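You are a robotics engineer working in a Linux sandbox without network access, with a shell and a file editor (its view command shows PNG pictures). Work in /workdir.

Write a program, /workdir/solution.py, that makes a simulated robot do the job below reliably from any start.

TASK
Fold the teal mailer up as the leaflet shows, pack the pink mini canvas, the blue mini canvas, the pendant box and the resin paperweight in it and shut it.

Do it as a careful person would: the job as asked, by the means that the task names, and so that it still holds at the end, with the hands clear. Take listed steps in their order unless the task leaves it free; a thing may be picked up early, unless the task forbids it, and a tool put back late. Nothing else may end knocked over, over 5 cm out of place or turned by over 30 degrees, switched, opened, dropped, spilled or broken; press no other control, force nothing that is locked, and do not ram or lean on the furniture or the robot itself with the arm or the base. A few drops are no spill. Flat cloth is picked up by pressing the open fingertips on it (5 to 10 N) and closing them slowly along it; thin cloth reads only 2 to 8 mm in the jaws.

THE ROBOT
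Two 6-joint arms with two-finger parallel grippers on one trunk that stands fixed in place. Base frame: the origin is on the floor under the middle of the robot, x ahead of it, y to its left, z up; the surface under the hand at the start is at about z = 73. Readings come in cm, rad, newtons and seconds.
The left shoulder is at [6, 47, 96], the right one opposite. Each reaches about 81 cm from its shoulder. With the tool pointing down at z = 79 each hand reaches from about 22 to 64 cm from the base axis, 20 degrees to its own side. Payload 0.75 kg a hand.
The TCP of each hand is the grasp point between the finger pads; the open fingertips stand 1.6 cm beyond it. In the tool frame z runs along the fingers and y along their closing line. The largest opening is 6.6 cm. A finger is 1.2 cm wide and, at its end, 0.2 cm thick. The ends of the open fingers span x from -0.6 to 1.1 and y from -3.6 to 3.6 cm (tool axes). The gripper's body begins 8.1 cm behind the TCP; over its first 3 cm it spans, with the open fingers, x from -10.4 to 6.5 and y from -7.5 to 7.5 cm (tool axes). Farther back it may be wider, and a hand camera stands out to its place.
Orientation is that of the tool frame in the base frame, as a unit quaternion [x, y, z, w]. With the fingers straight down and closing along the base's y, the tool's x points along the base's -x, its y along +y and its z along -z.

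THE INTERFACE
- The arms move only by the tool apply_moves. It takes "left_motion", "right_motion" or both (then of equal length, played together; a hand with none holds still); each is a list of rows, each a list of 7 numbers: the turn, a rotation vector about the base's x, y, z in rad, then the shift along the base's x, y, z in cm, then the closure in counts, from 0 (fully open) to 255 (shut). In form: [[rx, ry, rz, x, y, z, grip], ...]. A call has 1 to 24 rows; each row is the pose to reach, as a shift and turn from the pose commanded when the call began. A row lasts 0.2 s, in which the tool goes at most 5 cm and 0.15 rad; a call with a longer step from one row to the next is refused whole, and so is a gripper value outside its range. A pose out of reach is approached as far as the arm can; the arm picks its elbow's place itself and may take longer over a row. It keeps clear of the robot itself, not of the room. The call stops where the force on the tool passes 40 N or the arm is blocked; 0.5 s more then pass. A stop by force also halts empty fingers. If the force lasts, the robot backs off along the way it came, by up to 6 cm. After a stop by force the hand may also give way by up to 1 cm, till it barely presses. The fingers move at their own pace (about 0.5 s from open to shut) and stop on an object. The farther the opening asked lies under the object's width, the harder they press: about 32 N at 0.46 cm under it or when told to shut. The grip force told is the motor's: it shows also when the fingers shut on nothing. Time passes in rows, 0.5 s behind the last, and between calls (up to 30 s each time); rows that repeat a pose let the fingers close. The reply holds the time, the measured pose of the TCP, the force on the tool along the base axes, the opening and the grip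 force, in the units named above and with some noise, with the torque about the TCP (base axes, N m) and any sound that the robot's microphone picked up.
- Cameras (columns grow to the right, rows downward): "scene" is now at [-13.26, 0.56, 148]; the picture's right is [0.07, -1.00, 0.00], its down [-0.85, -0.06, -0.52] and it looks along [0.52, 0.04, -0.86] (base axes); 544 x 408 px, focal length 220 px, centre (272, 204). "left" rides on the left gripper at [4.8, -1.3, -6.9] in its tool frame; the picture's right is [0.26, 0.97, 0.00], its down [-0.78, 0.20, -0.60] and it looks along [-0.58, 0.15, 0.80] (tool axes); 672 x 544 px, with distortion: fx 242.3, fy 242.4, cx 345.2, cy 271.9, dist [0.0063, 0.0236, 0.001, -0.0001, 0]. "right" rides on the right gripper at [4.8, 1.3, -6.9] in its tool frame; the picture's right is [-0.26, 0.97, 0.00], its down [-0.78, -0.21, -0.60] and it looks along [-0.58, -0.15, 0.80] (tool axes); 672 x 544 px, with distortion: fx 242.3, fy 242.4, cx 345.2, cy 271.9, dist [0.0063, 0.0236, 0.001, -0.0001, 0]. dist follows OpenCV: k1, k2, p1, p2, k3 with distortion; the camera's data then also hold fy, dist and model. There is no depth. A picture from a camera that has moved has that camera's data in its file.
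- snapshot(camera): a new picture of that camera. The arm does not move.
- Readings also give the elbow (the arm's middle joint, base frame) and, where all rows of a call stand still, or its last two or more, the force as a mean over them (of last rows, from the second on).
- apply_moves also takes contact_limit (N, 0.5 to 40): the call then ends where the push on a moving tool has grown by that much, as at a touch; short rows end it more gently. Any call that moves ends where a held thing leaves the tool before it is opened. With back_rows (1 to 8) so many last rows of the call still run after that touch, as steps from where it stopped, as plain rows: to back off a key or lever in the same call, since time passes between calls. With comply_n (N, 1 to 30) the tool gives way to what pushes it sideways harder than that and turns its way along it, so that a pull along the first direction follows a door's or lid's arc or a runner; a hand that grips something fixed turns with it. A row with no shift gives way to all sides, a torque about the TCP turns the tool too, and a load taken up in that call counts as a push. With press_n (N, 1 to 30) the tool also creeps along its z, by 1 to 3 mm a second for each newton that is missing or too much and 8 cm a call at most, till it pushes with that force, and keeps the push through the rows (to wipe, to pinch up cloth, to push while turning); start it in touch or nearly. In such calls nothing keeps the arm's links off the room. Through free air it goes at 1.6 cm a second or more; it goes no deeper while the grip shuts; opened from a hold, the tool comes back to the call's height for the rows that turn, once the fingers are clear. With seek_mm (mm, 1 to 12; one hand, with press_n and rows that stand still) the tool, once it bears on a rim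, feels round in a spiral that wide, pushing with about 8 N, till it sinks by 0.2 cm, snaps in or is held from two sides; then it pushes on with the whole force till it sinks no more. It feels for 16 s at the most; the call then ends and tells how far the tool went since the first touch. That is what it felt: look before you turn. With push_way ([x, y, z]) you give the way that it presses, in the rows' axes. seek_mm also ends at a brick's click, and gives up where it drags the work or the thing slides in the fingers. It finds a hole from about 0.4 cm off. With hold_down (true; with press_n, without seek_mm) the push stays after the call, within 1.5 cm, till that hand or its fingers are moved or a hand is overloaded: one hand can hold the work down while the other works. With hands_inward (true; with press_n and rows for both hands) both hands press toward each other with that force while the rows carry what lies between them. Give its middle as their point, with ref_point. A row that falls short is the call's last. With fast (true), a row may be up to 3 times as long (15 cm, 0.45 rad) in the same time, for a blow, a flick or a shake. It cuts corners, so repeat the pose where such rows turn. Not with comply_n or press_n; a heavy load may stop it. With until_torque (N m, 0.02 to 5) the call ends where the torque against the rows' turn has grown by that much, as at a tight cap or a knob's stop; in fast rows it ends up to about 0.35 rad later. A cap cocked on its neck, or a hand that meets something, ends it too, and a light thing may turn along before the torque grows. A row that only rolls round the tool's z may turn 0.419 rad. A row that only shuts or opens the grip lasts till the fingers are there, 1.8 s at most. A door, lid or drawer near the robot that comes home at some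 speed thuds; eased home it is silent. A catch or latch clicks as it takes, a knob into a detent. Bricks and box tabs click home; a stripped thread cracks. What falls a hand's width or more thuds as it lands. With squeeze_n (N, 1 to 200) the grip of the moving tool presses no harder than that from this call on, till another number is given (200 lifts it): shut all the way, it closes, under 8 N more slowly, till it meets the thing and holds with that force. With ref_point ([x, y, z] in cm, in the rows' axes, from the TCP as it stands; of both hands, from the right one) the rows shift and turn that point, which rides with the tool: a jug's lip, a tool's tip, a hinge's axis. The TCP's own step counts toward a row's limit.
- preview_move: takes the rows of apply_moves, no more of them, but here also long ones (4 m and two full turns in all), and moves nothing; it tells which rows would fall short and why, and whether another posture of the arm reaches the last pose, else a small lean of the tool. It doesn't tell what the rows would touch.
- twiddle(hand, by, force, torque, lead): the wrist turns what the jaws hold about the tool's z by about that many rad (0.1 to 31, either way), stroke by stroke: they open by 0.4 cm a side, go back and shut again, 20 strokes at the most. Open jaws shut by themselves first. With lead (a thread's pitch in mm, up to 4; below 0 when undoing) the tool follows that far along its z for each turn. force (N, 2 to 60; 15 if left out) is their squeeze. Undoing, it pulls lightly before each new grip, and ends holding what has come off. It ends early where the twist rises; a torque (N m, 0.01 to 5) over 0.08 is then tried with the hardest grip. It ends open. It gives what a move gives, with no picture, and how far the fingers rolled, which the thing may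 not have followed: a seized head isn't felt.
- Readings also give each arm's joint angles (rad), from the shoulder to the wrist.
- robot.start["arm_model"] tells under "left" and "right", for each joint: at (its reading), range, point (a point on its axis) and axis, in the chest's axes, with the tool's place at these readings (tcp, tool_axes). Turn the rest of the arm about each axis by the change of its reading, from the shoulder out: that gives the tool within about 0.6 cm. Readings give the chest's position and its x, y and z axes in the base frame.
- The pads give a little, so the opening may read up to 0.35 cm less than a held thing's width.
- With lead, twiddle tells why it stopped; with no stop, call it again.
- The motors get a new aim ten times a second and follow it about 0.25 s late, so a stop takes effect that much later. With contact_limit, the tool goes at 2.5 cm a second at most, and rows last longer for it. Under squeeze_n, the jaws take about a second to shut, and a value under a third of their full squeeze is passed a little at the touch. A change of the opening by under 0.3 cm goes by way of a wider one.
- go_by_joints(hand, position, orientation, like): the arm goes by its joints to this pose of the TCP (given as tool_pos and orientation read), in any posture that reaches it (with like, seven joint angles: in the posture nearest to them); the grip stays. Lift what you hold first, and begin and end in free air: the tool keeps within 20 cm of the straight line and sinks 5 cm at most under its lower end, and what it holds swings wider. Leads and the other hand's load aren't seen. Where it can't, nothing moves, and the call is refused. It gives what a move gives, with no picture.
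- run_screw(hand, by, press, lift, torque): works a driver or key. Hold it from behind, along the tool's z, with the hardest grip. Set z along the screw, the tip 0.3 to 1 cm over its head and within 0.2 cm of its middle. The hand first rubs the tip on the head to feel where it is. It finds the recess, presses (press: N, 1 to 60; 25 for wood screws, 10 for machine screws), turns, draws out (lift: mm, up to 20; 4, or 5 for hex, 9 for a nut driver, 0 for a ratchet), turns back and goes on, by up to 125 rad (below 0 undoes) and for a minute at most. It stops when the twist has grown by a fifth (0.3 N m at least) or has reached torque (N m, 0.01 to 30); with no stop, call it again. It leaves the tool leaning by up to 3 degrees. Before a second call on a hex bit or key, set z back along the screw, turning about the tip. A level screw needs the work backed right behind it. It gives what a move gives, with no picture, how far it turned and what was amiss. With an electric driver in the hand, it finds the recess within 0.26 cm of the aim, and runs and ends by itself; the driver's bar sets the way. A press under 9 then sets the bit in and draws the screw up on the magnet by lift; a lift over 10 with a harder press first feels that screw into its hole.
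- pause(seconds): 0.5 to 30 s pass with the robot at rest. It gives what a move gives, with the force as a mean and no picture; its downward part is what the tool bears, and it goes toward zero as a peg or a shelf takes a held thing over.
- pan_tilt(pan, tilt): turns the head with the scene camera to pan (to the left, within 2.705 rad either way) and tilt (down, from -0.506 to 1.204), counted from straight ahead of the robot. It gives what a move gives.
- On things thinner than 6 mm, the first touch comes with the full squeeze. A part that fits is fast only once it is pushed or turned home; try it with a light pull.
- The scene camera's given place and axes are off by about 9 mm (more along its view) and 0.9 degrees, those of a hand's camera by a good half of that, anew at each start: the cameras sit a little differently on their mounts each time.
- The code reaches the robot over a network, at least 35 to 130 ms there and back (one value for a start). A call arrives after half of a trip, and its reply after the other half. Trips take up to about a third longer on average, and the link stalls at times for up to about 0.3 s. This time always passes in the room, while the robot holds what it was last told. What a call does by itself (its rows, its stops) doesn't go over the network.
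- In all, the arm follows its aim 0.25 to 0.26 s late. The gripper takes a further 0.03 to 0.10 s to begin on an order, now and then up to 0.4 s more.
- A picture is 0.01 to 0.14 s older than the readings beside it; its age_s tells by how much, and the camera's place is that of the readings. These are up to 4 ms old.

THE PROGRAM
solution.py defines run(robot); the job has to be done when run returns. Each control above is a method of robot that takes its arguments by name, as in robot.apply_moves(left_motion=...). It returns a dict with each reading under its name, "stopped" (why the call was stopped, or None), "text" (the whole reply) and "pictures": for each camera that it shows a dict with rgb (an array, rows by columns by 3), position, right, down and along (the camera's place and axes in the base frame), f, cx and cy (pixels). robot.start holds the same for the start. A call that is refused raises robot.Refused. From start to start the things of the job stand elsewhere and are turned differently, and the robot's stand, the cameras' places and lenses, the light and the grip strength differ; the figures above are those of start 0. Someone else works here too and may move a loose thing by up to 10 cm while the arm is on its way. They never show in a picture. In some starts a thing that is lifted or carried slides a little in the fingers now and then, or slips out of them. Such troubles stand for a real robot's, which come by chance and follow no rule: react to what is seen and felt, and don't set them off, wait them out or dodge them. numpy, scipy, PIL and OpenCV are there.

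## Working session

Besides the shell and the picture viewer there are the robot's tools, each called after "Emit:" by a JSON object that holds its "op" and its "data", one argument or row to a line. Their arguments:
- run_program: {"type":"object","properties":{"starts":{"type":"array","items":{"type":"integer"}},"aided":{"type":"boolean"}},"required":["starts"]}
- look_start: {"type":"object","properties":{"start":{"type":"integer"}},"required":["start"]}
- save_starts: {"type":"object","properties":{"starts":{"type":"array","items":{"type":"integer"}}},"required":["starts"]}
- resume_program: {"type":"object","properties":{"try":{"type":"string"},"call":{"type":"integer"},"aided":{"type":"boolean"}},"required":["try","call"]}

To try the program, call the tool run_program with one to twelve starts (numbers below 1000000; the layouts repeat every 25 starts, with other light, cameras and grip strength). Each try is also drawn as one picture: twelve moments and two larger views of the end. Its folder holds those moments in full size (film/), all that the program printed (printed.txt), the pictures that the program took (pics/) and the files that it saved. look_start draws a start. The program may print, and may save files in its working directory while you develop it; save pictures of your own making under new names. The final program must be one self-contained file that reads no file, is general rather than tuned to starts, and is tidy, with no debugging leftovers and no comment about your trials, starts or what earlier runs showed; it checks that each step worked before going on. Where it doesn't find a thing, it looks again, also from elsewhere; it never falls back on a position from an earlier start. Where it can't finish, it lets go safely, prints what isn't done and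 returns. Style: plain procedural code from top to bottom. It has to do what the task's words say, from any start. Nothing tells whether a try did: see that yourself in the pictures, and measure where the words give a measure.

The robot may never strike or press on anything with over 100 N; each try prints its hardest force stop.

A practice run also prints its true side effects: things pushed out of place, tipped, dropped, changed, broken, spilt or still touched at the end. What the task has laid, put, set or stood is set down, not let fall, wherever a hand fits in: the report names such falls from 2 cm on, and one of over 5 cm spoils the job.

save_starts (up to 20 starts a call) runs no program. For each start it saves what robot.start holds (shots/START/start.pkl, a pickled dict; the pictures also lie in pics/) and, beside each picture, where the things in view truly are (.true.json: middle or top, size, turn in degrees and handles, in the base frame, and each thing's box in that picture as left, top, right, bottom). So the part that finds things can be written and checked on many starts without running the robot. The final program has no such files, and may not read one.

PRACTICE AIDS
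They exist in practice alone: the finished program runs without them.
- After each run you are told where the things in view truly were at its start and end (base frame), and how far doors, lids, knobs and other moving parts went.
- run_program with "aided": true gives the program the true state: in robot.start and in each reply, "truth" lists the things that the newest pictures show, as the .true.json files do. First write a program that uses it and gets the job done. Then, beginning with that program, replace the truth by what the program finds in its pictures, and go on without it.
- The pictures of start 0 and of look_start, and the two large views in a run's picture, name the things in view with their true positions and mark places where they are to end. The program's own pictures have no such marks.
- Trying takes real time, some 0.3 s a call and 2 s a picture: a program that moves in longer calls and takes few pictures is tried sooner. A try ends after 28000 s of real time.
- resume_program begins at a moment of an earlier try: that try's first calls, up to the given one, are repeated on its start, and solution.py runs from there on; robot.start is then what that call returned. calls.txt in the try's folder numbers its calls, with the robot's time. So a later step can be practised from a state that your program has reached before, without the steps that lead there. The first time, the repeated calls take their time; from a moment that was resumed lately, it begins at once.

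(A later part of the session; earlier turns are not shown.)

```bash
cd /workdir/dev; cat p_move.py p_look.py p_finger.py
```

```text
# ---------------------------------------------------------------- moving the hands
def counts(opening):
    return int(np.clip(round(255 * (1 - opening / 6.6)), 0, 255))


def note(reply):
    """Keeps a reply's readings and counts the clicks heard."""
    if 'left_tool_pos' in reply:
        S['now'] = reply
        S['clicks'] += sum(line.count('click') for line in reply['text'].split('\n') if line.startswith('heard'))
    return reply


def read_pose(hand):
    return pose(Rot.from_quat(S['now'][hand + '_orientation']).as_matrix(), S['now'][hand + '_tool_pos'])


def true_pose(hand):
    """The reading, corrected by what the hand's camera has shown."""
    T = read_pose(hand)
    return pose(T[:3, :3] @ S['twist'][hand], T[:3, 3] + S['shift'][hand])


def joints(hand):
    return np.array(S['now'][hand + '_joint angles'])[JOINTS]


def as_read(hand, T):
    """What the readings say when the tool truly is at T."""
    return pose(T[:3, :3] @ S['twist'][hand].T, T[:3, 3] - S['shift'][hand])


def between(T, goal, step, turn):
    """Poses from T to the goal, at most this step and turn apart."""
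    g = gap(goal, T)
    n = int(max(np.linalg.norm(g[3:]) / step, np.linalg.norm(g[:3]) / turn)) + 1
    return [pose(cv2.Rodrigues(g[:3] * i / n)[0] @ T[:3, :3], T[:3, 3] + g[3:] * i / n) for i in range(1, n + 1)]


def rebase(hand):
    """Takes the hand's present miss as an error to be made up, not as a load."""
    S['aim'][hand] = inverse(S['chain'][hand], read_pose(hand), joints(hand))[0]


def commands_through(hand, way, step, turn, led):
    """The poses to command, a row apart, for a way of (pose, grip) points. Each joint may be led by its dead band."""
    chain, q, lead, band = S['chain'][hand], S['aim'][hand], S['lead'][hand], S['band'][hand]
    T = forward(chain, q)[0]
    last = forward(chain, q + lead)[0]
    out = [(last, S['grip'][hand])]
    for goal, grip in way:
        S['grip'][hand] = S['grip'][hand] if grip is None else grip
        for T in between(T, as_read(hand, goal), step, turn):
            ahead = inverse(chain, T, q)[0]
            q, lead = ahead, np.clip(lead + 12 * led * (ahead - q), -band, band)
            lead = np.clip(q + lead, *chain['range'].T) - q
            out += [(C, S['grip'][hand]) for C in between(out[-1][0], forward(chain, q + lead)[0], 4.8, 0.145)]
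    S['aim'][hand], S['lead'][hand] = q, lead
    return out


def play(ways, step=3.5, turn=0.125, touching=False, led=True, **options):
    """Takes one or both hands through their ways. A hand that is touching keeps its aim, so it presses but does not wind up."""
    plans = {hand: commands_through(hand, way, step, turn, led) for hand, way in ways.items()}
    count = max(len(plan) for plan in plans.values())
    plans = {hand: plan + plan[-1:] * (count - len(plan)) for hand, plan in plans.items()}
    for i in range(0, count - 1, 24):
        motions = {hand + '_motion': [[*map(float, gap(C, plan[i][0])), grip] for C, grip in plan[i + 1:i + 25]] for hand, plan in plans.items()}
        reply = note(S['robot'].apply_moves(**motions, **options))
        short = 'out of reach' in reply['text']
        if reply['stopped'] or short:
            break
    for hand in HANDS:
        if reply['stopped'] or (short and hand in plans):
            S['lead'][hand] = np.zeros(6)
        if reply['stopped'] or (hand in plans and (short or not touching)):
            rebase(hand)
    return not (reply['stopped'] or short)


def move(hand, *goals, grip=None, **options):
    return play({hand: [(goal, grip) for goal in goals]}, **options)


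def aim_of(hand):
    """The true pose that the hand is told to keep."""
    T = forward(S['chain'][hand], S['aim'][hand])[0]
    return pose(T[:3, :3] @ S['twist'][hand], T[:3, 3] + S['shift'][hand])


def settle(hand, goal, near=0.2, tries=2):
    """Corrects the hand's pose in free air till it is near the goal."""
    for _ in range(tries):
        g = gap(goal, true_pose(hand))
        if np.linalg.norm(g[3:]) < near and np.linalg.norm(g[:3]) < 0.12 * near:
            break
        move(hand, goal)
    return np.linalg.norm(gap(goal, true_pose(hand))[3:])


def shifted(T, by):
    return pose(T[:3, :3], T[:3, 3] + by)


def tip_of(finger=0, opening=6.6):
    """A fingertip in the tool frame: finger is -1 or 1 for one of them, 0 for the middle between them."""
    return np.array([0.36, finger * opening / 2, 1.64])


def at(point, turn, tip):
    """The tool's pose that puts the tip at a point, both point and turn being given in the mailer frame."""
    return S['mailer'] @ pose(turn, np.array(point, float) - turn @ tip)


def wait(seconds):
    note(S['robot'].pause(seconds=seconds))


def snapshot(camera):
    return note(S['robot'].snapshot(camera=camera))['pictures'][camera]


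def begin(robot):
    """Sets up the arms' models and finds how the cameras sit on the hands."""
    S.update(robot=robot, now=robot.start, grip={h: 0 for h in HANDS}, twist={h: np.eye(3) for h in HANDS},
             shift={h: np.zeros(3) for h in HANDS}, angles={}, mount={}, usual={h: np.eye(3) for h in HANDS},
             looked={}, clicks=0)
    S['chain'] = {h: arm_chain(robot.start['arm_model'][h], np.array(robot.start['chest position'])) for h in HANDS}
    S.update(aim={}, lead={h: np.zeros(6) for h in HANDS}, band={h: np.radians([0.15, 1.15, 0.4, 0.2, 0.35, 0.15]) for h in HANDS})
    for hand in HANDS:
        rebase(hand)
        S['mount'][hand] = fit_mount(robot.start['pictures'][hand], nominal_mount(hand), robot.start[hand + '_grip_width'])




# ---------------------------------------------------------------- getting about
PARK = {'left': pose(frame(-UP, [0, 1, 0]), [31, 62, 104]), 'right': pose(frame(-UP, [0, 1, 0]), [30, -45, 103])}
# Points on the outside of a hand, in the tool frame: its fingers, their rail, the camera, the box behind and the wrist.
HAND = np.array([(x, y, z) for xs, ys, z in (((0.4,), (-3.5, 0, 3.5), 1.7), ((0,), (-5.5, 0, 5.5), -3), ((-2, 2), (-7.5, -2.5, 2.5, 7.5), -8),
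                                             ((6.5,), (-2, 2), -7), ((-6.5, -11), (-2, 2), -9), ((-2.5, 2.5), (-2.5, 2.5), -16), ((-2.5, 2.5), (-2.5, 2.5), -22))
                 for x in xs for y in ys])


def plan_posture(hand, poses):
    """How ill a way through these poses suits the arm at best, and the posture in which to begin it."""
    chain, way = S['chain'][hand], [as_read(hand, T) for T in poses]
    plans = [(follow(chain, q, way) + 0.15 * (q[4] * S['aim'][hand][4] < 0), q) for q in postures_for(chain, way[0])]
    return min(plans, key=lambda plan: plan[0])


def strain(hand, poses):
    return plan_posture(hand, poses)[0]


def raised(T, height):
    return shifted(T, UP * max(0, height - T[2, 3]))


def swing(hand, q):
    """Goes through free air to a posture, joint by joint."""
    T = forward(S['chain'][hand], q)[0]
    try:
        note(S['robot'].go_by_joints(hand=hand, position=T[:3, 3].tolist(), orientation=Rot.from_matrix(T[:3, :3]).as_quat().tolist(),
                                     like=np.insert(q, 2, 0).tolist()))
    except S['robot'].Refused:
        return False
    S['lead'][hand] = np.zeros(6)
    rebase(hand)
    return True


def passing_height(T):
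    """How high the tool must be, at this place and so turned, for the hand to pass over the mailer."""
    if 'mailer' not in S:
        return TABLE
    card = surface(S['angles']) @ S['mailer'][:3, :3].T + S['mailer'][:3, 3]
    hand = HAND @ T[:3, :3].T
    near = np.linalg.norm(card[:, None, :2] - T[:2, 3] - hand[:, :2], axis=2) < 4
    return np.where(near, card[:, 2:] + 3.5 - hand[:, 2], TABLE).max()


def travel(hand, goal, height=TABLE + 9, grip=None, then=()):
    """Goes up, across by the joints and down to the goal, in the posture that suits the poses to follow.
    Keeps above the mailer and above the given height. Tells whether the hand got there."""
    chain = S['chain'][hand]
    up, over = (raised(T, max(height, passing_height(T))) for T in (aim_of(hand), goal))
    end = plan_posture(hand, [over, goal, *then])[1]
    start = inverse(chain, as_read(hand, up), S['aim'][hand])[0]
    if start[4] * end[4] > 0 and min(abs(start[4]), abs(end[4])) > 0.15:
        count = int(np.abs(end - start).max() / 0.11) + 1
        way = [forward(chain, start + (end - start) * i / count)[0] for i in range(count + 1)]
        way = [pose(T[:3, :3] @ S['twist'][hand], T[:3, 3] + S['shift'][hand]) for T in way]
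        need = [max(height - 1, passing_height(T)) for T in way]
        way = [raised(T, max(need[max(i - 1, 0):i + 2])) for i, T in enumerate(way)]
        if play({hand: [(way[0], None)] + [(T, grip) for T in way[1:] + [goal]]}, step=4.5, turn=0.14):
            return True
        if S['now']['stopped']:
            return False
    height = max(height + 3, TABLE + 9 + surface(S['angles'])[:, 2].max())
    move(hand, raised(aim_of(hand), height), step=4.5)
    while end[1] > -0.8 and (np.c_[HAND, np.ones(len(HAND))] @ forward(chain, end)[0][2]).min() < height - 4:
        end[1] -= 0.04
    swing(hand, end)
    return np.abs(joints(hand) - end).max() < 0.5 and move(hand, over, goal, grip=grip, step=4.5)


def park(hand):
    if np.linalg.norm(true_pose(hand)[:3, 3] - PARK[hand][:3, 3]) > 4:
        travel(hand, PARK[hand], TABLE + 12)


# ---------------------------------------------------------------- keeping track of the mailer
def look(hand, loose=None, wide=1, astray=0.25):
    """Takes a picture with a hand's camera and corrects the mailer's pose, its loose creases and the hand's own pose.
    wide scales the doubt about the mailer's pose, astray is that about the hand's place. Tells whether the mailer was recognised."""
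    pic, read, before = snapshot(hand), read_pose(hand), S['mailer']
    moved = np.abs(joints(hand) - S['looked'][hand]).max() if hand in S['looked'] else None
    still = moved is not None and moved < 0.03
    twist, shift = (S['twist'][hand], S['shift'][hand]) if still else (S['usual'][hand], np.zeros(3))
    unsure = 3.5 if moved is None else 1.3 + min(1.2, 0.5 * moved)

    def slack(wide, astray):
        hand_slack = [0.01] * 3 + [0.06] * 3 if still else [np.radians(unsure + astray)] * 3 + [astray, astray, 0.15 + astray / 3]
        return np.r_[0.05 * wide, 1.2 * wide, 1.2 * wide, hand_slack]

    def poses(w):
        return before @ nudge([0, 0, *w[:3], 0]), pose(read[:3, :3] @ twist @ cv2.Rodrigues(w[3:6])[0], read[:3, 3] + shift + w[6:])

    def view(w):
        M, T = poses(w)
        return np.linalg.inv(M) @ T @ S['mount'][hand]

    w, angles, matched, total = fit_hand_view(pic, view, slack(wide, astray), S['angles'], loose or {}, max(wide, 2 * astray))
    if matched < max(25, 0.7 * total):
        other = seek_in_view(pic, view, slack(wide, 1.6 * astray) if astray > 1 else slack(3.5, astray), S['angles'], loose or {})
        if other[2] > 1.2 * matched + 10 and other[2] / other[3] > matched / max(total, 1) + 0.12:
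            w, angles, matched, total = other
    if matched < max(18, 0.4 * total) or np.abs(w / slack(wide, astray))[3:].max() > (8 if still else 4):
        return False
    S['angles'], (S['mailer'], T) = angles, poses(w)
    S['twist'][hand], S['shift'][hand] = read[:3, :3].T @ T[:3, :3], shift + w[6:]
    S['usual'][hand] = S['usual'][hand] @ cv2.Rodrigues(w[3:6] * (1 if moved is None else 0.3))[0]
    S['looked'][hand] = joints(hand)
    return True


def seen_from_head():
    """The mailer's pose as the head's camera sees it near where it is thought to be, or None."""
    pic = snapshot('scene')
    cam = np.linalg.inv(S['mailer']) @ camera_of(pic)
    w, _, matched, total = fit_view(pic, lambda w: nudge(w) @ cam, [0.004, 0.004, 0.1, 2, 2, 0.6], S['angles'], {}, (10, 8, 6, 4, 3, 3))
    return level(S['mailer'] @ np.linalg.inv(nudge(w))) if matched > max(70, 0.3 * total) else None


def square_up(seen, trust):
    """The left hand's camera cannot tell a turn of the hand about the upright from one of the mailer; the head's can. Turns both to agree with it."""
    error = 90 if seen is None else wrap(yaw_of(seen) - yaw_of(S['mailer']))
    if abs(error) < 8:
        T, turn = true_pose('left'), turn_about(UP, trust * error)
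        S['mailer'] = pose(turn, T[:3, 3] - turn @ T[:3, 3]) @ S['mailer']
        S['twist']['left'] = S['twist']['left'] @ turn_about(T[2, :3], trust * error)
        S['usual']['left'] = S['usual']['left'] @ turn_about(T[2, :3], trust ** 3 * error)


def overview():
    """A pose from which the left hand's camera sees the mailer."""
    x, y = S['mailer'][:2, 3]
    height = 27 if S['angles'].get('back', 0) > 20 and S['angles'].get('lid', 0) < 60 else 17
    return pose(frame(-UP, [0, 1, 0]), [np.clip(x - 5, 30, 48), max(y, 5), TABLE + height])


def find_mailer(loose=None):
    """Finds the mailer afresh: roughly with the head's camera, then with the left hand's. A box looks alike from both ends, so it is taken not to have turned round."""
    yaws = yaw_of(S['mailer']) + np.arange(-108, 109, 6) if angle_of('outerL') > 80 else np.arange(-180, 180, 6)
    for pan, tilt in ((0.45, 0.95), (0.1, 1.0), (0.75, 0.9)):
        park('left')
        note(S['robot'].pan_tilt(pan=pan, tilt=tilt))
        T = mailer_in_scene(snapshot('scene'), S['angles'], yaws)
        if T is None:
            continue
        S['mailer'] = T
        travel('left', overview(), TABLE + 17)
        if look('left', loose, 3):
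            square_up(T, 1)
            return True
    return False


def see_mailer(loose=None, wide=2):
    """Looks for the mailer from where the left hand is, then from above, then afresh."""
    return look('left', loose, wide) or (travel('left', overview(), TABLE + 17) and look('left', loose, wide)) or find_mailer(loose)


def apart(T, U):
    """How far two poses lie from each other, in cm; five degrees count as one."""
    return np.linalg.norm(gap(T, U) * [12, 12, 12, 1, 1, 1])


def come_to(way_of, loose, grip=0):
    """Brings the left hand to the first pose of a way, and looks at the mailer from there.
    way_of gives the way, which is worked out anew if the mailer is not where it was thought to be."""
    sought = False
    for _ in range(4):
        way = way_of()
        if strain('left', way) > 3.5:
            return False
        there = travel('left', way[0], grip=grip, then=way[1:])
        if there and (look('left', loose, 0.8) or sought):
            square_up(seen_from_head(), 0.75)
            if apart(way_of()[0], way[0]) < 4:
                return True
        else:
            sought = find_mailer(loose)
    return False


def pinch(hand, T):
    """Shuts the fingers at a pose. Tells whether they then hold card."""
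    settle(hand, T)
    move(hand, *[T] * 4, grip=255, squeeze_n=200, touching=True)
    return has_card(hand)


def has_card(hand):
    return 0.08 < S['now'][hand + '_grip_width'] < 0.7


def unpinch(hand, opening=4.0):
    move(hand, *[aim_of(hand)] * 2, grip=counts(opening), squeeze_n=200, touching=True)
    rebase(hand)
# ---------------------------------------------------------------- where the hand camera sits on the hand
# Two straight edges of a shut finger in the tool frame (a point at the tip, and the slopes dx/dz and dy/dz) and the tip's own edge.
FINGER = [0.844, 0.195, 1.64, -0.208, -0.416, -0.127, -0.007, 0.35, -0.095]


def finger_edges(opening):
    """Short pieces (start, end) along the fingers' outlines, each with a point inside the finger."""
    x1, y1, z1, dx1, dy1, x0, y0, dx0, dy0 = FINGER
    pieces = []
    for d in np.linspace(0.35, 4.0, 16):
        inside = (0.25, 0.1 * d, z1 - d)
        pieces.append([(x1 - dx1 * e, y1 - dy1 * e, z1 - e) for e in (d, d + 0.1)] + [inside])
        pieces.append([(x0 - dx0 * e, y0 - dy0 * e, z1 - e) for e in (d, d + 0.1)] + [inside])
    for f in np.linspace(0.25, 0.7, 8):
        pieces.append([(x0 + (x1 - x0) * e, 0.0, z1) for e in (f, f + 0.05)] + [(0.25, 0.2, z1 - 1)])
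    finger = np.array(pieces) + (0, opening / 2, 0)
    return np.r_[finger * (1, -1, 1), finger]


def finger_steps(pic, mount, pieces, reach):
    """Where the dark fingers end along the normals of the pieces: pixels, normals, and whether it is clear there."""
    a, b, inside = project(pic, mount, pieces).transpose(1, 0, 2)
    normal = (b - a)[:, ::-1] * (1, -1) / np.linalg.norm(b - a, axis=1)[:, None]
    normal *= np.sign(np.sum(normal * (a - inside), 1))[:, None]
    offs = np.arange(-reach - 3, reach + 4.0)
    top = sample(channels(pic)['bright'], a[:, None] + offs[None, :, None] * normal[:, None])
    mid = np.arange(3, len(offs) - 3)
    rise = np.zeros_like(top)
    rise[:, 1:-1] = top[:, 2:] - top[:, :-2]
    good = ((rise[:, mid] >= rise[:, mid - 1]) & (rise[:, mid] > rise[:, mid + 1]) & (top[:, mid - 3] < 0.33)
            & (top[:, mid + 3] > 1.7 * top[:, mid - 3]) & (top[:, mid + 3] > 0.33) & (rise[:, mid] > 0.06))
    best = mid[np.argmin(np.where(good, np.abs(offs[mid]), 1e3), 1)]
    p, q, r = (rise[np.arange(len(a)), best + i] for i in (-1, 0, 1))
    off = offs[best] + np.clip(0.5 * (p - r) / np.minimum(p - 2 * q + r, -1e-6), -0.5, 0.5)
    return a + off[:, None] * normal, normal, good.any(1)


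def fit_mount(pic, mount, opening):
    """The camera's true pose in the tool frame, from the open fingers' outlines."""
    pieces = finger_edges(opening)
    doubt = np.array([0.01, 0.01, 0.01, 0.4, 0.4, 0.4])
    v = np.zeros(6)
    for reach in (45, 30, 20, 12, 6, 4, 3):
        goal, normal, found = finger_steps(pic, mount @ nudge(v * doubt), pieces, reach)

        def miss(u):
            return np.sum((project(pic, mount @ nudge(u * doubt), pieces[:, 0]) - goal) * normal, 1)[found]

        for _ in range(4):
            e = miss(v)
            J = np.array([(miss(v + 1e-3 * d) - e) / 1e-3 for d in np.eye(6)]).T
            width = max(0.6, reach / 4)
            w = 0.5 / width ** 2 / (1 + (e / width) ** 2)
            v = v - np.linalg.solve(J.T @ (J * w[:, None]) + np.eye(6), J.T @ (w * e) + v)
    return mount @ nudge(v * doubt)


def nominal_mount(hand):
    s = 1 if hand == 'left' else -1
    along, right = np.array([-0.577, 0.153 * s, 0.802]), np.array([0.256 * s, 0.967, 0.0])
    return camera_of({'right': right, 'down': np.cross(along, right), 'along': along, 'position': [4.8, -1.28 * s, -6.93]})
```

```bash
cd /workdir/dev; cat p_ops.py p_side.py
```

```text
# ---------------------------------------------------------------- sliding the flat blank
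HUB = (38.5, 39.0)


def pressing(force):
    return {'press_n': force, 'push_way': [0, 0, -1], 'touching': True}


def press_down(hand, T, force, **options):
    """Sets the fingertips down at a pose and presses."""
    move(hand, shifted(T, UP * 1.2))
    settle(hand, shifted(T, UP * 1.2), 0.15)
    move(hand, shifted(T, UP * 0.1), step=1)
    return move(hand, *[aim_of(hand)] * 5, **pressing(force), **options)


def lift_off(hand, by=5, grip=None, **options):
    move(hand, shifted(aim_of(hand), UP * 1.2), touching=True, grip=grip, **options)
    rebase(hand)
    move(hand, shifted(aim_of(hand), UP * by))


def middle_of(M):
    """The point about which the flat blank turns in the least room, and its yaw."""
    return np.array([*(M @ [0, 5, 0, 1])[:2], yaw_of(M)])


def ride(stops):
    """Mailer poses, a small step apart, through stops of its middle and yaw."""
    way = []
    for a, b in zip(stops, stops[1:]):
        a, b = np.array(a), np.array(b)
        count = int(max(np.linalg.norm(b[:2] - a[:2]) / 2.5, abs(b[2] - a[2]) / 6)) + 1
        way += [flat_pose(*(a + (b - a) * i / count)) @ pose(np.eye(3), [0, -5, 0]) for i in range(1, count + 1)]
    return way


def drag(spots, shift, turn):
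    """Presses the open fingertips on one of these spots of the flat blank and drags it. The fingers slip, so they go farther than it should."""
    def stroke(spot, s):
        start = middle_of(S['mailer'])
        way = [S['mailer']] + ride([start, start + [*(1.15 * shift), turn]])
        turns = [turn_about(UP, turn * f) @ frame(-UP, [0, s, 0]) for f in np.linspace(-0.3, 0.7, len(way))]
        return [M @ pose(R, [*spot, CARD] - R @ tip_of()) for M, R in zip(way, turns)]

    def cost(choice):
        way = stroke(*choice)
        return strain('left', way[::3] + way[-1:]) + max(0, 33 - min(T[0, 3] for T in way)) + 0.02 * np.linalg.norm(choice[0])

    choice = min([(spot, s) for spot in spots for s in (1, -1)], key=cost)
    before = S['mailer']
    travel('left', shifted(stroke(*choice)[0], UP * 7), grip=0)
    if not see_mailer() or apart(before, S['mailer']) > 3 or true_pose('left')[2, 3] > TABLE + 12:
        return
    way = stroke(*choice)
    press_down('left', way[0], 7)
    sunk = aim_of('left')[2, 3] - way[0][2, 3]
    move('left', *[shifted(T, UP * sunk) for T in way[1:]], step=2.6, turn=0.14, led=False, **pressing(7))
    lift_off('left')
    find_mailer()


def bring_blank():
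    """Drags the flat blank to where it can be turned, and turns it till its front crease points roughly along the arm."""
    for _ in range(12):
        x, y, yaw = middle_of(S['mailer'])
        shift = np.array(HUB) - (x, y)
        turn = min((wrap(goal - yaw) for goal in (-22, 183)), key=abs)
        if np.linalg.norm(shift) > (4 if abs(turn) > 22 else 6):
            drag([(0, 0), (0, 8), (0, 16), (7, 0), (-7, 0), (14, 0), (-14, 0), (0, -7)], shift, 0)
        elif abs(turn) > 22:
            drag([(12.2 * a, 5.9 * b) for a in (1, -1) for b in (1, -1)], shift, np.clip(turn, -60, 60))
        else:
            return True
    return False


# ---------------------------------------------------------------- bending flaps
# A hinge is a point on a crease and the way the flat flap points from it, in the mailer frame.
FRONT = (np.array([-2.4, -5.9, 0]), np.array([0, -1.0, 0]))
NOTCH = (np.array([0, -5.9, 0]), FRONT[1])
EAR = (np.array([9.5, 8.3, 0]), np.array([1.0, 0, 0]))


def angle_of(name):
    return S['angles'].get(name, 0.0)


def outward(side):
    return np.array([1.0 if side == 'R' else -1.0, 0, 0])


def stepwise(stops, size=8):
    """Points between the stops, a small step apart."""
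    stops = np.array(stops, float)
    return [a + (b - a) * f for a, b in zip(stops, stops[1:]) for f in np.linspace(0, 1, int(np.abs(b - a).max() / size) + 2)[1:]]


def rolled(out, s, roll):
    """The tool's turn with the fingers across a crease, leaning inward by roll; the finger s is the outer one."""
    return frame(-UP * cosine(roll) + out * sine(roll), s * (out * cosine(roll) + UP * sine(roll)))


def on_flap(hinge, s, angle, radius=2.9):
    """The tool's pose with the fingers along a flap that stands at this angle, and their tips this far from the crease."""
    crease, out = hinge
    return at(crease + UP * CARD / 2 + radius * (out * cosine(angle) + UP * sine(angle)), rolled(out, s, angle - 90), tip_of())


def better_way_round(way_of):
    """Which of the left hand's two ways round suits a way; way_of gives the poses for each."""
    return min((1, -1), key=lambda s: strain('left', way_of(s)))


def lift_edge(name, hinge, depth):
    """Lifts a flat flap a little: one fingertip presses behind its crease, the other catches its edge, and the hand rolls over.
    Tells whether a finger then fits under it."""
    crease, out = hinge
    spot = crease - out * min(6.35 - depth, 1.45)
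    s = better_way_round(lambda s: [at(spot + UP * 4, rolled(out, s, r), tip_of(-s)) for r in (0, 42, -50)])

    def over(height, roll=-2.6):
        return at(spot + UP * height, rolled(out, s, roll), tip_of(-s))

    if not come_to(lambda: [over(4), over(0, 42)], {name: 8}):
        return False
    held = 0
    if press_down('left', over(0.2), 13, led=False):
        move('left', aim_of('left'), aim_of('left'), grip=counts(depth - 0.7), squeeze_n=11, led=False, **pressing(13))
        tip = tip_of(-s, S['now']['left_grip_width'])
        pivot = (np.linalg.inv(S['mailer']) @ aim_of('left') @ [*tip, 1])[:3]
        for roll in (2, 4.5, 7, 10, 14, 19, 26, 34, 42):
            pivot[2] = (np.linalg.inv(S['mailer']) @ aim_of('left') @ [*tip, 1])[2]
            move('left', at(pivot - out * 0.06 * (roll + 2.6), rolled(out, s, roll), tip), turn=0.06, led=False, **pressing(13))
            if S['now']['left_grip_force'] < 3:
                break
            held = roll
    S['angles'][name] = max(angle_of(name), 0.68 * held - 7)
    lift_off('left', 4, grip=0, squeeze_n=200)
    move('left', over(7, 0))
    return see_mailer({name: 14}) and held >= 26 and angle_of(name) > 14


def scoop_up(hinge, name, length):
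    """Slides a fingertip along the table under a lifted flap, pinches the flap and bends it till it stays well up."""
    crease, out = hinge
    s = better_way_round(lambda s: [on_flap(hinge, s, a) for a in (32, 70, 110)])

    def scoop(reach, height, roll=-59, opening=6.6):
        return at(crease + out * reach + UP * height, rolled(out, s, roll), tip_of(s, opening))

    if not come_to(lambda: [scoop(8, 3), scoop(2.6, 0.2), on_flap(hinge, s, 110)], {name: 6}):
        return
    reach = length * cosine(angle_of(name)) - np.clip(1.65 * length * sine(angle_of(name)), 1.5, 2.8)
    move('left', scoop(length + 1.2, 0.8))
    settle('left', scoop(length + 1.2, 0.8))
    move('left', scoop(length + 0.8, 0), scoop(reach - 0.3, 0), step=1, touching=True)
    play({'left': [(scoop(reach * (1 - 0.2 * f), 0.1 + 0.8 * reach * f, -59 + 14 * f, 6.6 * (1 - f)), int(255 * f)) for f in np.linspace(0.1, 1, 8)]},
         touching=True, squeeze_n=200)
    move('left', *[on_flap(hinge, s, 45, reach + 0.6)] * 3, grip=255, touching=True)
    if has_card('left'):
        move('left', *[on_flap(hinge, s, a, reach + 0.6) for a, in stepwise([[45], [112], [60]])], touching=True, turn=0.09)
        S['angles'][name] = 55 if has_card('left') else 35
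    unpinch('left', 6)
    move('left', on_flap(hinge, s, 60, 9.5))
    see_mailer({name: 30})


def raise_flap(hinge, name, length, edge, bring):
    """Gets a flat flap up far enough to be pinched. edge tells where to lift it; bring takes the mailer to where that can be done."""
    for _ in range(14):
        if angle_of(name) > 41:
            return True
        if bring() and (angle_of(name) > 24 or lift_edge(name, *edge)):
            scoop_up(hinge, name, length)
    return False


def take_flap(hinge, name, s, then=list):
    """Pinches a raised flap; then gives the poses that are to follow. Tells whether the hand holds it."""
    def on(radius):
        return on_flap(hinge, s, max(angle_of(name), 50), radius)

    if not come_to(lambda: [on(8.5), on(2.9), *then()], {name: 5}, counts(4.5)):
        return False
    move('left', on(7), on(2.9))
    if pinch('left', on(2.9)):
        S['angles'][name] = max(angle_of(name), 50)
        return True
    unpinch('left', 6.6)
    move('left', on(9))
    see_mailer({name: 30})
    return False


def bend(hinge, name, s, to):
    """Turns the held flap about its crease. Tells whether the hand still has it."""
    way = [on_flap(hinge, s, a) for a, in stepwise([[angle_of(name)], [to]])]
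    S['angles'][name] = to
    return move('left', *way, touching=True, turn=0.09) and has_card('left')


def leave_flap(hinge, name, s, rest):
    """Eases the held flap back to where it will rest, and lets go."""
    bend(hinge, name, s, rest)
    unpinch('left', 4.5)
    move('left', on_flap(hinge, s, rest, 9))


# ---------------------------------------------------------------- carrying the mailer by its front wall
def carry_way(goal, by):
    """The mailer's poses on its way to a goal, turning by so many degrees. It swings out to turn, away from the things on the table."""
    if angle_of('back') < 40:
        a, b = middle_of(S['mailer']), middle_of(goal)
        b[2] = a[2] + by
        return ride([a, *([(*HUB, a[2]), (*HUB, b[2])] if abs(by) > 40 else []), b])
    start = np.array([*S['mailer'][:2, 3], yaw_of(S['mailer'])])
    end = np.array([*goal[:2, 3], start[2] + by])
    count = int(max(np.linalg.norm((end - start)[:2]) / 2.5, abs(by) / 6)) + 1
    swing_out = np.array([0, max(0, 31 - (start[1] + end[1]) / 2) * min(1, abs(by) / 90), 0])
    return [flat_pose(*(start + (end - start) * f + swing_out * sine(180 * f))) for f in np.linspace(0, 1, count + 1)[1:]]


def carried(s, goal, by):
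    """The hand's poses that slide the mailer to a goal, turning it by about so many degrees."""
    grasp = np.linalg.inv(S['mailer']) @ on_flap(FRONT, s, max(angle_of('front'), 80))
    return [M @ grasp for M in carry_way(goal, by + wrap(yaw_of(goal) - yaw_of(S['mailer']) - by))]


def slide(s, goal, by):
    """Slides the mailer by the held front wall."""
    grasp = np.linalg.inv(S['mailer']) @ on_flap(FRONT, s, max(angle_of('front'), 80))
    move('left', *carried(s, goal, by), touching=True)
    S['mailer'] = level(true_pose('left') @ np.linalg.inv(grasp))
    S['angles']['front'] = max(angle_of('front'), 80)


def leave_front(s):
    """Lets go of the front wall. While the side walls do not hold it yet, it is first stood upright."""
    if angle_of('outerR') < 80:
        bend(FRONT, 'front', s, 94)
    leave_flap(FRONT, 'front', s, 87)
    S['angles']['front'] = 84 if angle_of('outerR') < 80 else 87


def carry(goal):
    """Slides the mailer toward a goal: all the way, or half of it if the arm cannot turn it so far in one go."""
    def cost(choice):
        way = carried(*choice)
        return strain('left', [on_flap(FRONT, choice[0], 84, 8.5)] + way[::3] + way[-1:]) + abs(choice[2]) / 400

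    by = wrap(yaw_of(goal) - yaw_of(S['mailer']))
    turns = [by] + [by - 360 * np.sign(by)] * int(abs(by) > 150)
    choice = min([(s, goal, turn) for s in (1, -1) for turn in turns], key=cost)
    if cost(choice) > 1.8 and abs(by) > 60:
        choice = min([(s, flat_pose(42, 36, yaw_of(S['mailer']) + turn / 2), turn / 2) for s in (1, -1) for turn in turns], key=cost)
    if take_flap(FRONT, 'front', choice[0], lambda: carried(*choice)[::3]):
        slide(*choice)
        leave_front(choice[0])
        see_mailer()


def station(x, y, yaw, near=3):
    """Brings the mailer to a place. Tells whether it then stands there."""
    for tries in range(5):
        if apart(S['mailer'], flat_pose(x, y, yaw)) < near + 0.5 * tries:
            return True
        carry(flat_pose(x, y, yaw))
    return False


# ---------------------------------------------------------------- the front and back walls and their ears
BACK_STATION = (48, 45, 87)


def fold_front():
    """Raises the front wall and holds it far over till its crease has set."""
    def way(s):
        return [on_flap(FRONT, s, a) for a in (55, 100, 147)]

    if not raise_flap(FRONT, 'front', 5.7, (NOTCH, 4.9), bring_blank):
        return False
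    s = better_way_round(way)
    if not ((strain('left', way(s)) < 2 or station(40, 33, -15)) and take_flap(FRONT, 'front', s, lambda: way(s))):
        return False
    held = bend(FRONT, 'front', s, 147)
    if held:
        wait(24)
    leave_flap(FRONT, 'front', s, 92)
    S['angles']['front'] = 84
    return see_mailer({'front': 8 if held else 48}) and held and angle_of('front') > 78


def wall_of(ear):
    return 'front' if ear[0] == 'f' else 'back'


def on_ear(ear, s, slant, wall, angle, back=0.0):
    """The tool's pose on an ear, for these angles of its wall and itself. The fingers come over its top edge, or slanted from its tip."""
    sx, sy = outward(ear[-1])[0], 1 if ear[0] == 'b' else -1
    turns, shifts = fold({wall_of(ear): wall, ear: angle})
    k, out = NAMES.index(ear), np.array([sx * sine(slant), sy * cosine(slant), 0])
    return at(turns[k] @ (np.array([sx * (11.7 + slant / 100), sy * 8.9, 0]) + back * out) + shifts[k], turns[k] @ frame(-out, s * UP), tip_of())


def work_ear(ear, stops, slants):
    """Pinches an ear and takes it through these angles of its wall and itself, waiting where a crease is to set.
    Tells whether both then stand."""
    wall = wall_of(ear)

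    def now():
        return angle_of(wall), angle_of(ear)

    def way(s, slant):
        return [on_ear(ear, s, slant, *now(), 7)] + [on_ear(ear, s, slant, *a) for a in [now()] + stops]

    s, slant = min([(s, slant) for s in (1, -1) for slant in slants], key=lambda c: strain('left', way(*c)))
    if not come_to(lambda: way(s, slant), {ear: 6, wall: 5, 'lid': 2}, counts(4.5)):
        return False
    move('left', on_ear(ear, s, slant, *now(), 4.5), on_ear(ear, s, slant, *now()))
    held = pinch('left', on_ear(ear, s, slant, *now()))
    for stop in stops:
        if held:
            move('left', *[shifted(on_ear(ear, s, slant, *a), UP * 0.3) for a in stepwise([now(), stop])], touching=True, turn=0.09)
            S['angles'].update({wall: stop[0], ear: stop[1]})
            held = has_card('left')
        if held and max(stop) > 120:
            wait(24 if stop[0] > 120 or wall == 'front' else 10)
    unpinch('left', 5.5)
    move('left', on_ear(ear, s, slant, *now(), 1.5), shifted(on_ear(ear, s, slant - 15 * (slant > 30), *now(), 3), 3.5 * UP))
    if held:
        S['angles'].update({wall: 76, ear: 74})
    done = see_mailer({ear: 14, wall: 6, 'lid': 2} if held else {ear: 42, wall: 42}) and held and min(now()) > 52
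    if done:
        S['angles'][ear] = np.clip(angle_of(ear), 72, 84)
    return done


def fold_back():
    """Raises the back wall by its right ear, and folds that ear in."""
    if angle_of('back') < 40 and not raise_flap(EAR, 'bearR', 5.4, (EAR, 5.4), lambda: station(*BACK_STATION, 3.5)):
        return False
    stops = [(45, 25)] * (angle_of('back') < 40) + [(90, 0), (143, -18), (62, 0), (62, 142), (82, 86)]
    return station(*BACK_STATION, 5) and work_ear('bearR', stops, [50])


def fold_ear(ear):
    if ear == 'bearL':
        return station(45, 43, 92) and work_ear(ear, [(62, 0), (62, 142), (82, 86)], [50])
    return station(40, 43, 88, 4) and work_ear(ear, [(62, 0), (62, 150), (86, 86)], [0, 20, 40])


# ---------------------------------------------------------------- the side walls
SIDE_STATIONS = {'R': (41, 28, 90), 'L': (40.5, 28.5, -129)}


def tipped(side, slope):
    """The mailer's pose when it is tipped up on a side wall's crease."""
    out = outward(side)
    turn = turn_about(np.cross(UP, out), slope)
    return S['mailer'] @ pose(turn, out * 9.82 - turn @ out * 9.82)


def crease_sides():
    """Tips the mailer up on each side wall in turn, so that both then stand off the table."""
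    goal, onward = flat_pose(39, 41.5, 86), flat_pose(*SIDE_STATIONS['R'])
    if not station(39, 41.5, 86, 9):
        return False
    s = better_way_round(lambda s: [on_flap(FRONT, s, 80, 8.5)] + carried(s, goal, 0))
    if not take_flap(FRONT, 'front', s):
        return False
    slide(s, goal, 0)
    grasp = np.linalg.inv(S['mailer']) @ on_flap(FRONT, s, angle_of('front'))
    for side in 'RL':
        if has_card('left') and angle_of('outer' + side) < 8:
            move('left', *[tipped(side, a) @ grasp for a in np.linspace(0, 68, 13)[1:]], touching=True, turn=0.09)
            if has_card('left') and apart(true_pose('left'), tipped(side, 68) @ grasp) < 3:
                wait(20)
                S['angles']['outer' + side] = 28
            move('left', *[tipped(side, a) @ grasp for a in np.linspace(68, 0, 12)[1:]], touching=True, turn=0.09)
    if has_card('left'):
        slide(s, onward, 0)
    leave_front(s)
    return see_mailer({'front': 3, 'outerR': 4, 'outerL': 6}) and min(angle_of('outerR'), angle_of('outerL')) > 7


def on_wing(side, gap=0.0):
    turns, shifts = fold(S['angles'])
    k, out = NAMES.index('lid'), outward(side)
    away = out * cosine(24) + np.array([0, sine(24), 0])
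    return at(turns[k] @ (np.array([8.9 * out[0], 18.5, 0]) + gap * away) + shifts[k], turns[k] @ frame(-away, -out[0] * UP), tip_of())


def hold_lid(side):
    """Pinches the lid with the right hand, across a wing's crease. Tells whether the hand holds it."""
    if not travel('right', on_wing(side, 9), TABLE + 14, grip=0, then=[on_wing(side)]):
        return False
    settle('right', on_wing(side, 9))
    if not look('right', {'back': 1, 'lid': 1}, 0.1, 1.5):
        return False
    move('right', on_wing(side, 7), on_wing(side))
    S['held'] = np.linalg.inv(S['mailer']) @ on_wing(side), angle_of('back'), S['mailer']
    return pinch('right', on_wing(side))


def lean_lid(to):
    """Turns the held lid about the back wall's crease."""
    grasp, start, M = S['held']
    turn = turn_about([1, 0, 0], to - start)
    crease = np.array([0, 5.9, CARD / 2])
    S['angles']['back'] = min(to, 87)
    move('right', shifted(M @ pose(turn, crease - turn @ crease) @ grasp, -0.4 * UP), touching=True, turn=0.06)


def leave_lid():
    unpinch('right', 6.6)
    T = aim_of('right')
    move('right', shifted(T, -9 * T[:3, 2]), shifted(T, -14 * T[:3, 2] + 5 * UP))


def pitched(out, lean, pitch):
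    """The tool's turn across a side wall, with its camera toward the lid and its wrist pitched toward the front."""
    return rolled(out, int(out[0]), lean) @ turn_about([0, 1, 0], pitch)


def corner(finger=0, opening=6.6):
    return np.array([-0.2, finger * opening / 2, 1.64])


def by_side(side, x, z, lean, opening=0.0, y=4.0, pitch=32):
    """The tool's pose and grip that put the inner fingertip at a point beside a side wall."""
    out = outward(side)
    return at(out * x + [0, y, z], pitched(out, lean, pitch), corner(-int(out[0]), opening)), counts(opening)


def behind(side, x, z, lean, wall=10.2):
    """As by_side, opened so far that the outer fingertip backs the wall."""
    return by_side(side, x, z, lean, (wall - x) / cosine(lean))


def astride(side, z, pitch=32, x=9.55):
    return at(outward(side) * x + [0, 4.1, z], pitched(outward(side), 0, pitch), corner())


def side_view(side, height=11):
    """A pose from which the left hand's camera sees a side flap and the corners beside it."""
    out = outward(side)
    tip = on_panel(S['angles'], 'inner' + side, 21.75 * out[0], 0)
    return at(out * 13 + UP * max(height, tip[2] + 4.5), pitched(out, -28, 28), tip_of())


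def side_names(side):
    return [name + side for name in ('outer', 'top', 'inner')]


def see_curl(side):
    """Finds out how a side flap stands when its three creases may be at any angle."""
    pic, cam = snapshot('left'), np.linalg.inv(S['mailer']) @ true_pose('left') @ S['mount']['left']
    shapes = [{**S['angles'], **dict(zip(side_names(side), (a, b, c)))} for a in range(10, 91, 10) for b in (0, 25, 50, 80) for c in (0, 25, 50, 75, 100)]
    S['angles'] = min(shapes, key=lambda angles: silhouette_miss(pic, cam, angles))
    look('left', dict.fromkeys(side_names(side), 8), 0.5)


def stand_side(side):
    """Pushes a side flap upright and bends its top strip over, with the fingertip close to the strip so that the next crease stays straight."""
    start = min(angle_of('outer' + side), 55)

    def under(a, opening=0.0):
        return by_side(side, 9.3 + 12.2 * cosine(a), max(12.2 * sine(a) - 2.4, 4.6 * sine(a) + 0.3), -25 - a / 10, opening, 2.5 + a / 50, 10 + a / 4)

    play({'left': [by_side(side, 24, z, -27, 0, 2.5, 10) for z in (11, max(12.2 * sine(start) - 3.8, 0.9))]})
    play({'left': [under(a) for a in np.linspace(start - 3, 60, 6)] + [under(62, 2.2), under(65, 4.5)]}, step=2, touching=True)
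    play({'left': [by_side(side, x, z, -32, 4.5) for x, z in ((10.1, 8.2), (9.3, 8.1), (8.5, 7.8), (8.0, 7.1), (7.9, 6.3))]}, step=1, touching=True)


def gather_side(side):
    """Pushes a side flap upright whose inner half is already bent over."""
    x = 7.3 + 5.8 * cosine(angle_of('outer' + side))
    play({'left': [by_side(side, x, 14, -40, 6.6), by_side(side, x, 7.3, -40, 6.6)]}, step=2, touching=True)
    play({'left': [by_side(side, 5.2, 8.2, -40, 6.6), behind(side, 6.8, 7, -36)]}, step=1, touching=True)


def roll_side(side):
    """Rolls the inner half of an upright side flap down over the ears, and squeezes the doubled wall low down."""
    soft = {'touching': True, 'squeeze_n': 14, 'step': 0.4, 'turn': 0.06}
    play({'left': [behind(side, *stop) for stop in ((7.9, 5.9, -32, 11), (7.9, 5.4, -32), (7.9, 5.4, -32))]}, **soft)
    play({'left': [behind(side, *stop) for stop in ((8, 5, -26), (8, 4.5, -20))]}, **soft)
    play({'left': [behind(side, *stop, 10) for stop in ((7.8, 3.6, -12), (7.5, 2.4, -5), (7.3, 0.9, 0))]}, **soft)
    move('left', astride(side, 0.9), touching=True, step=0.5, turn=0.05)
    move('left', *[aim_of('left')] * 5, grip=255, squeeze_n=200, touching=True)


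def press_home(side, clicks, pitch, most):
    """Presses the doubled wall down with the fingers' rail while they squeeze it and let go again, till so many clicks are heard.
    The hand is pitched by so many degrees and presses with so many newtons at most."""
    def lower(*stops):
        return move('left', *[astride(side, z + 0.15 * (pitch - 47.5), p) for z, p in stops for _ in range(2)], touching=True, step=0.5, turn=0.05)

    move('left', *[aim_of('left')] * 3, grip=255, squeeze_n=4, touching=True)
    z, going = 1.1, lower((2.2, pitch - 7.5), (1.7, pitch - 2.5), (1.1, pitch))
    for grip, force in ((None, 4), (255, 22), (counts(2.2), 200), (255, 6)):
        if grip and S['clicks'] < clicks:
            move('left', *[aim_of('left')] * 5, grip=grip, squeeze_n=force, touching=True)
        while going and z > -1.1 and S['clicks'] < clicks and S['now']['left_ft_force'][2] < most:
            z -= 0.25
            going = lower((z, pitch))
    move('left', *[aim_of('left')] * 3, grip=counts(2.2), squeeze_n=200, touching=True)
    lower((2.5, pitch - 7.5))


def lock_side(side, clicks):
    """Folds a side flap over its ears and presses it home. Tells whether so many clicks were heard."""
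    if angle_of('top' + side) + angle_of('inner' + side) < 70:
        stand_side(side)
    else:
        gather_side(side)
    roll_side(side)
    S['angles'].update({'fear' + side: 88, 'bear' + side: 88})
    for pitch, most in ((47.5, 24), (43.5, 29), (50.5, 29)):
        if not 0.5 < S['now']['left_grip_width'] < 3.2:
            break
        press_home(side, clicks, pitch, most)
        if S['clicks'] >= clicks:
            break
        move('left', astride(side, 1.4), touching=True, step=0.5, turn=0.05)
        move('left', *[aim_of('left')] * 5, grip=255, squeeze_n=200, touching=True)
    locked = S['clicks'] >= clicks - 1
    unpinch('left', 3 if locked else 6.6)
    move('left', astride(side, 3.5, 34), astride(side, 9, 34, 9.55 if locked else 11.5), astride(side, 12, 34, 11.5), step=2)
    if not locked:
        move('left', side_view(side, 16), grip=0)
        see_curl(side)
    return locked


def close_side(side):
    """Folds a side wall over the ears while the right hand holds the lid. Tells whether its tabs clicked home."""
    outer, other = 'outer' + side, 'R' if side == 'L' else 'L'
    first = angle_of('inner' + other) < 80

    def way():
        return [side_view(side), by_side(side, 24, 3, -27, 0, 2.5, 10)[0], by_side(side, 8, 7, -32)[0], astride(side, 1, 47)]

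    if not (angle_of(outer) > 7 or crease_sides()):
        return False
    if not (station(*SIDE_STATIONS[side], 2) and come_to(way, {outer: 18, 'back': 6 if first else 2, 'front': 2}) and angle_of(outer) > 7):
        return False
    locked, clicks = False, S['clicks'] + 2
    if hold_lid(other):
        lean_lid(91 if first else 87)
        locked = look('left', {outer: 4, 'back': 3, 'lid': 3}, 0.8) and any(lock_side(side, clicks) for _ in range(3))
    leave_lid()
    if locked:
        S['angles'].update(zip(side_names(side), (90, 82, 98)), back=85, front=86, lid=0)
        S['angles'].update({'fear' + side: 90, 'bear' + side: 90})
    see_mailer({'lid': 3, 'back': 1 if locked else 6})
    return locked
```

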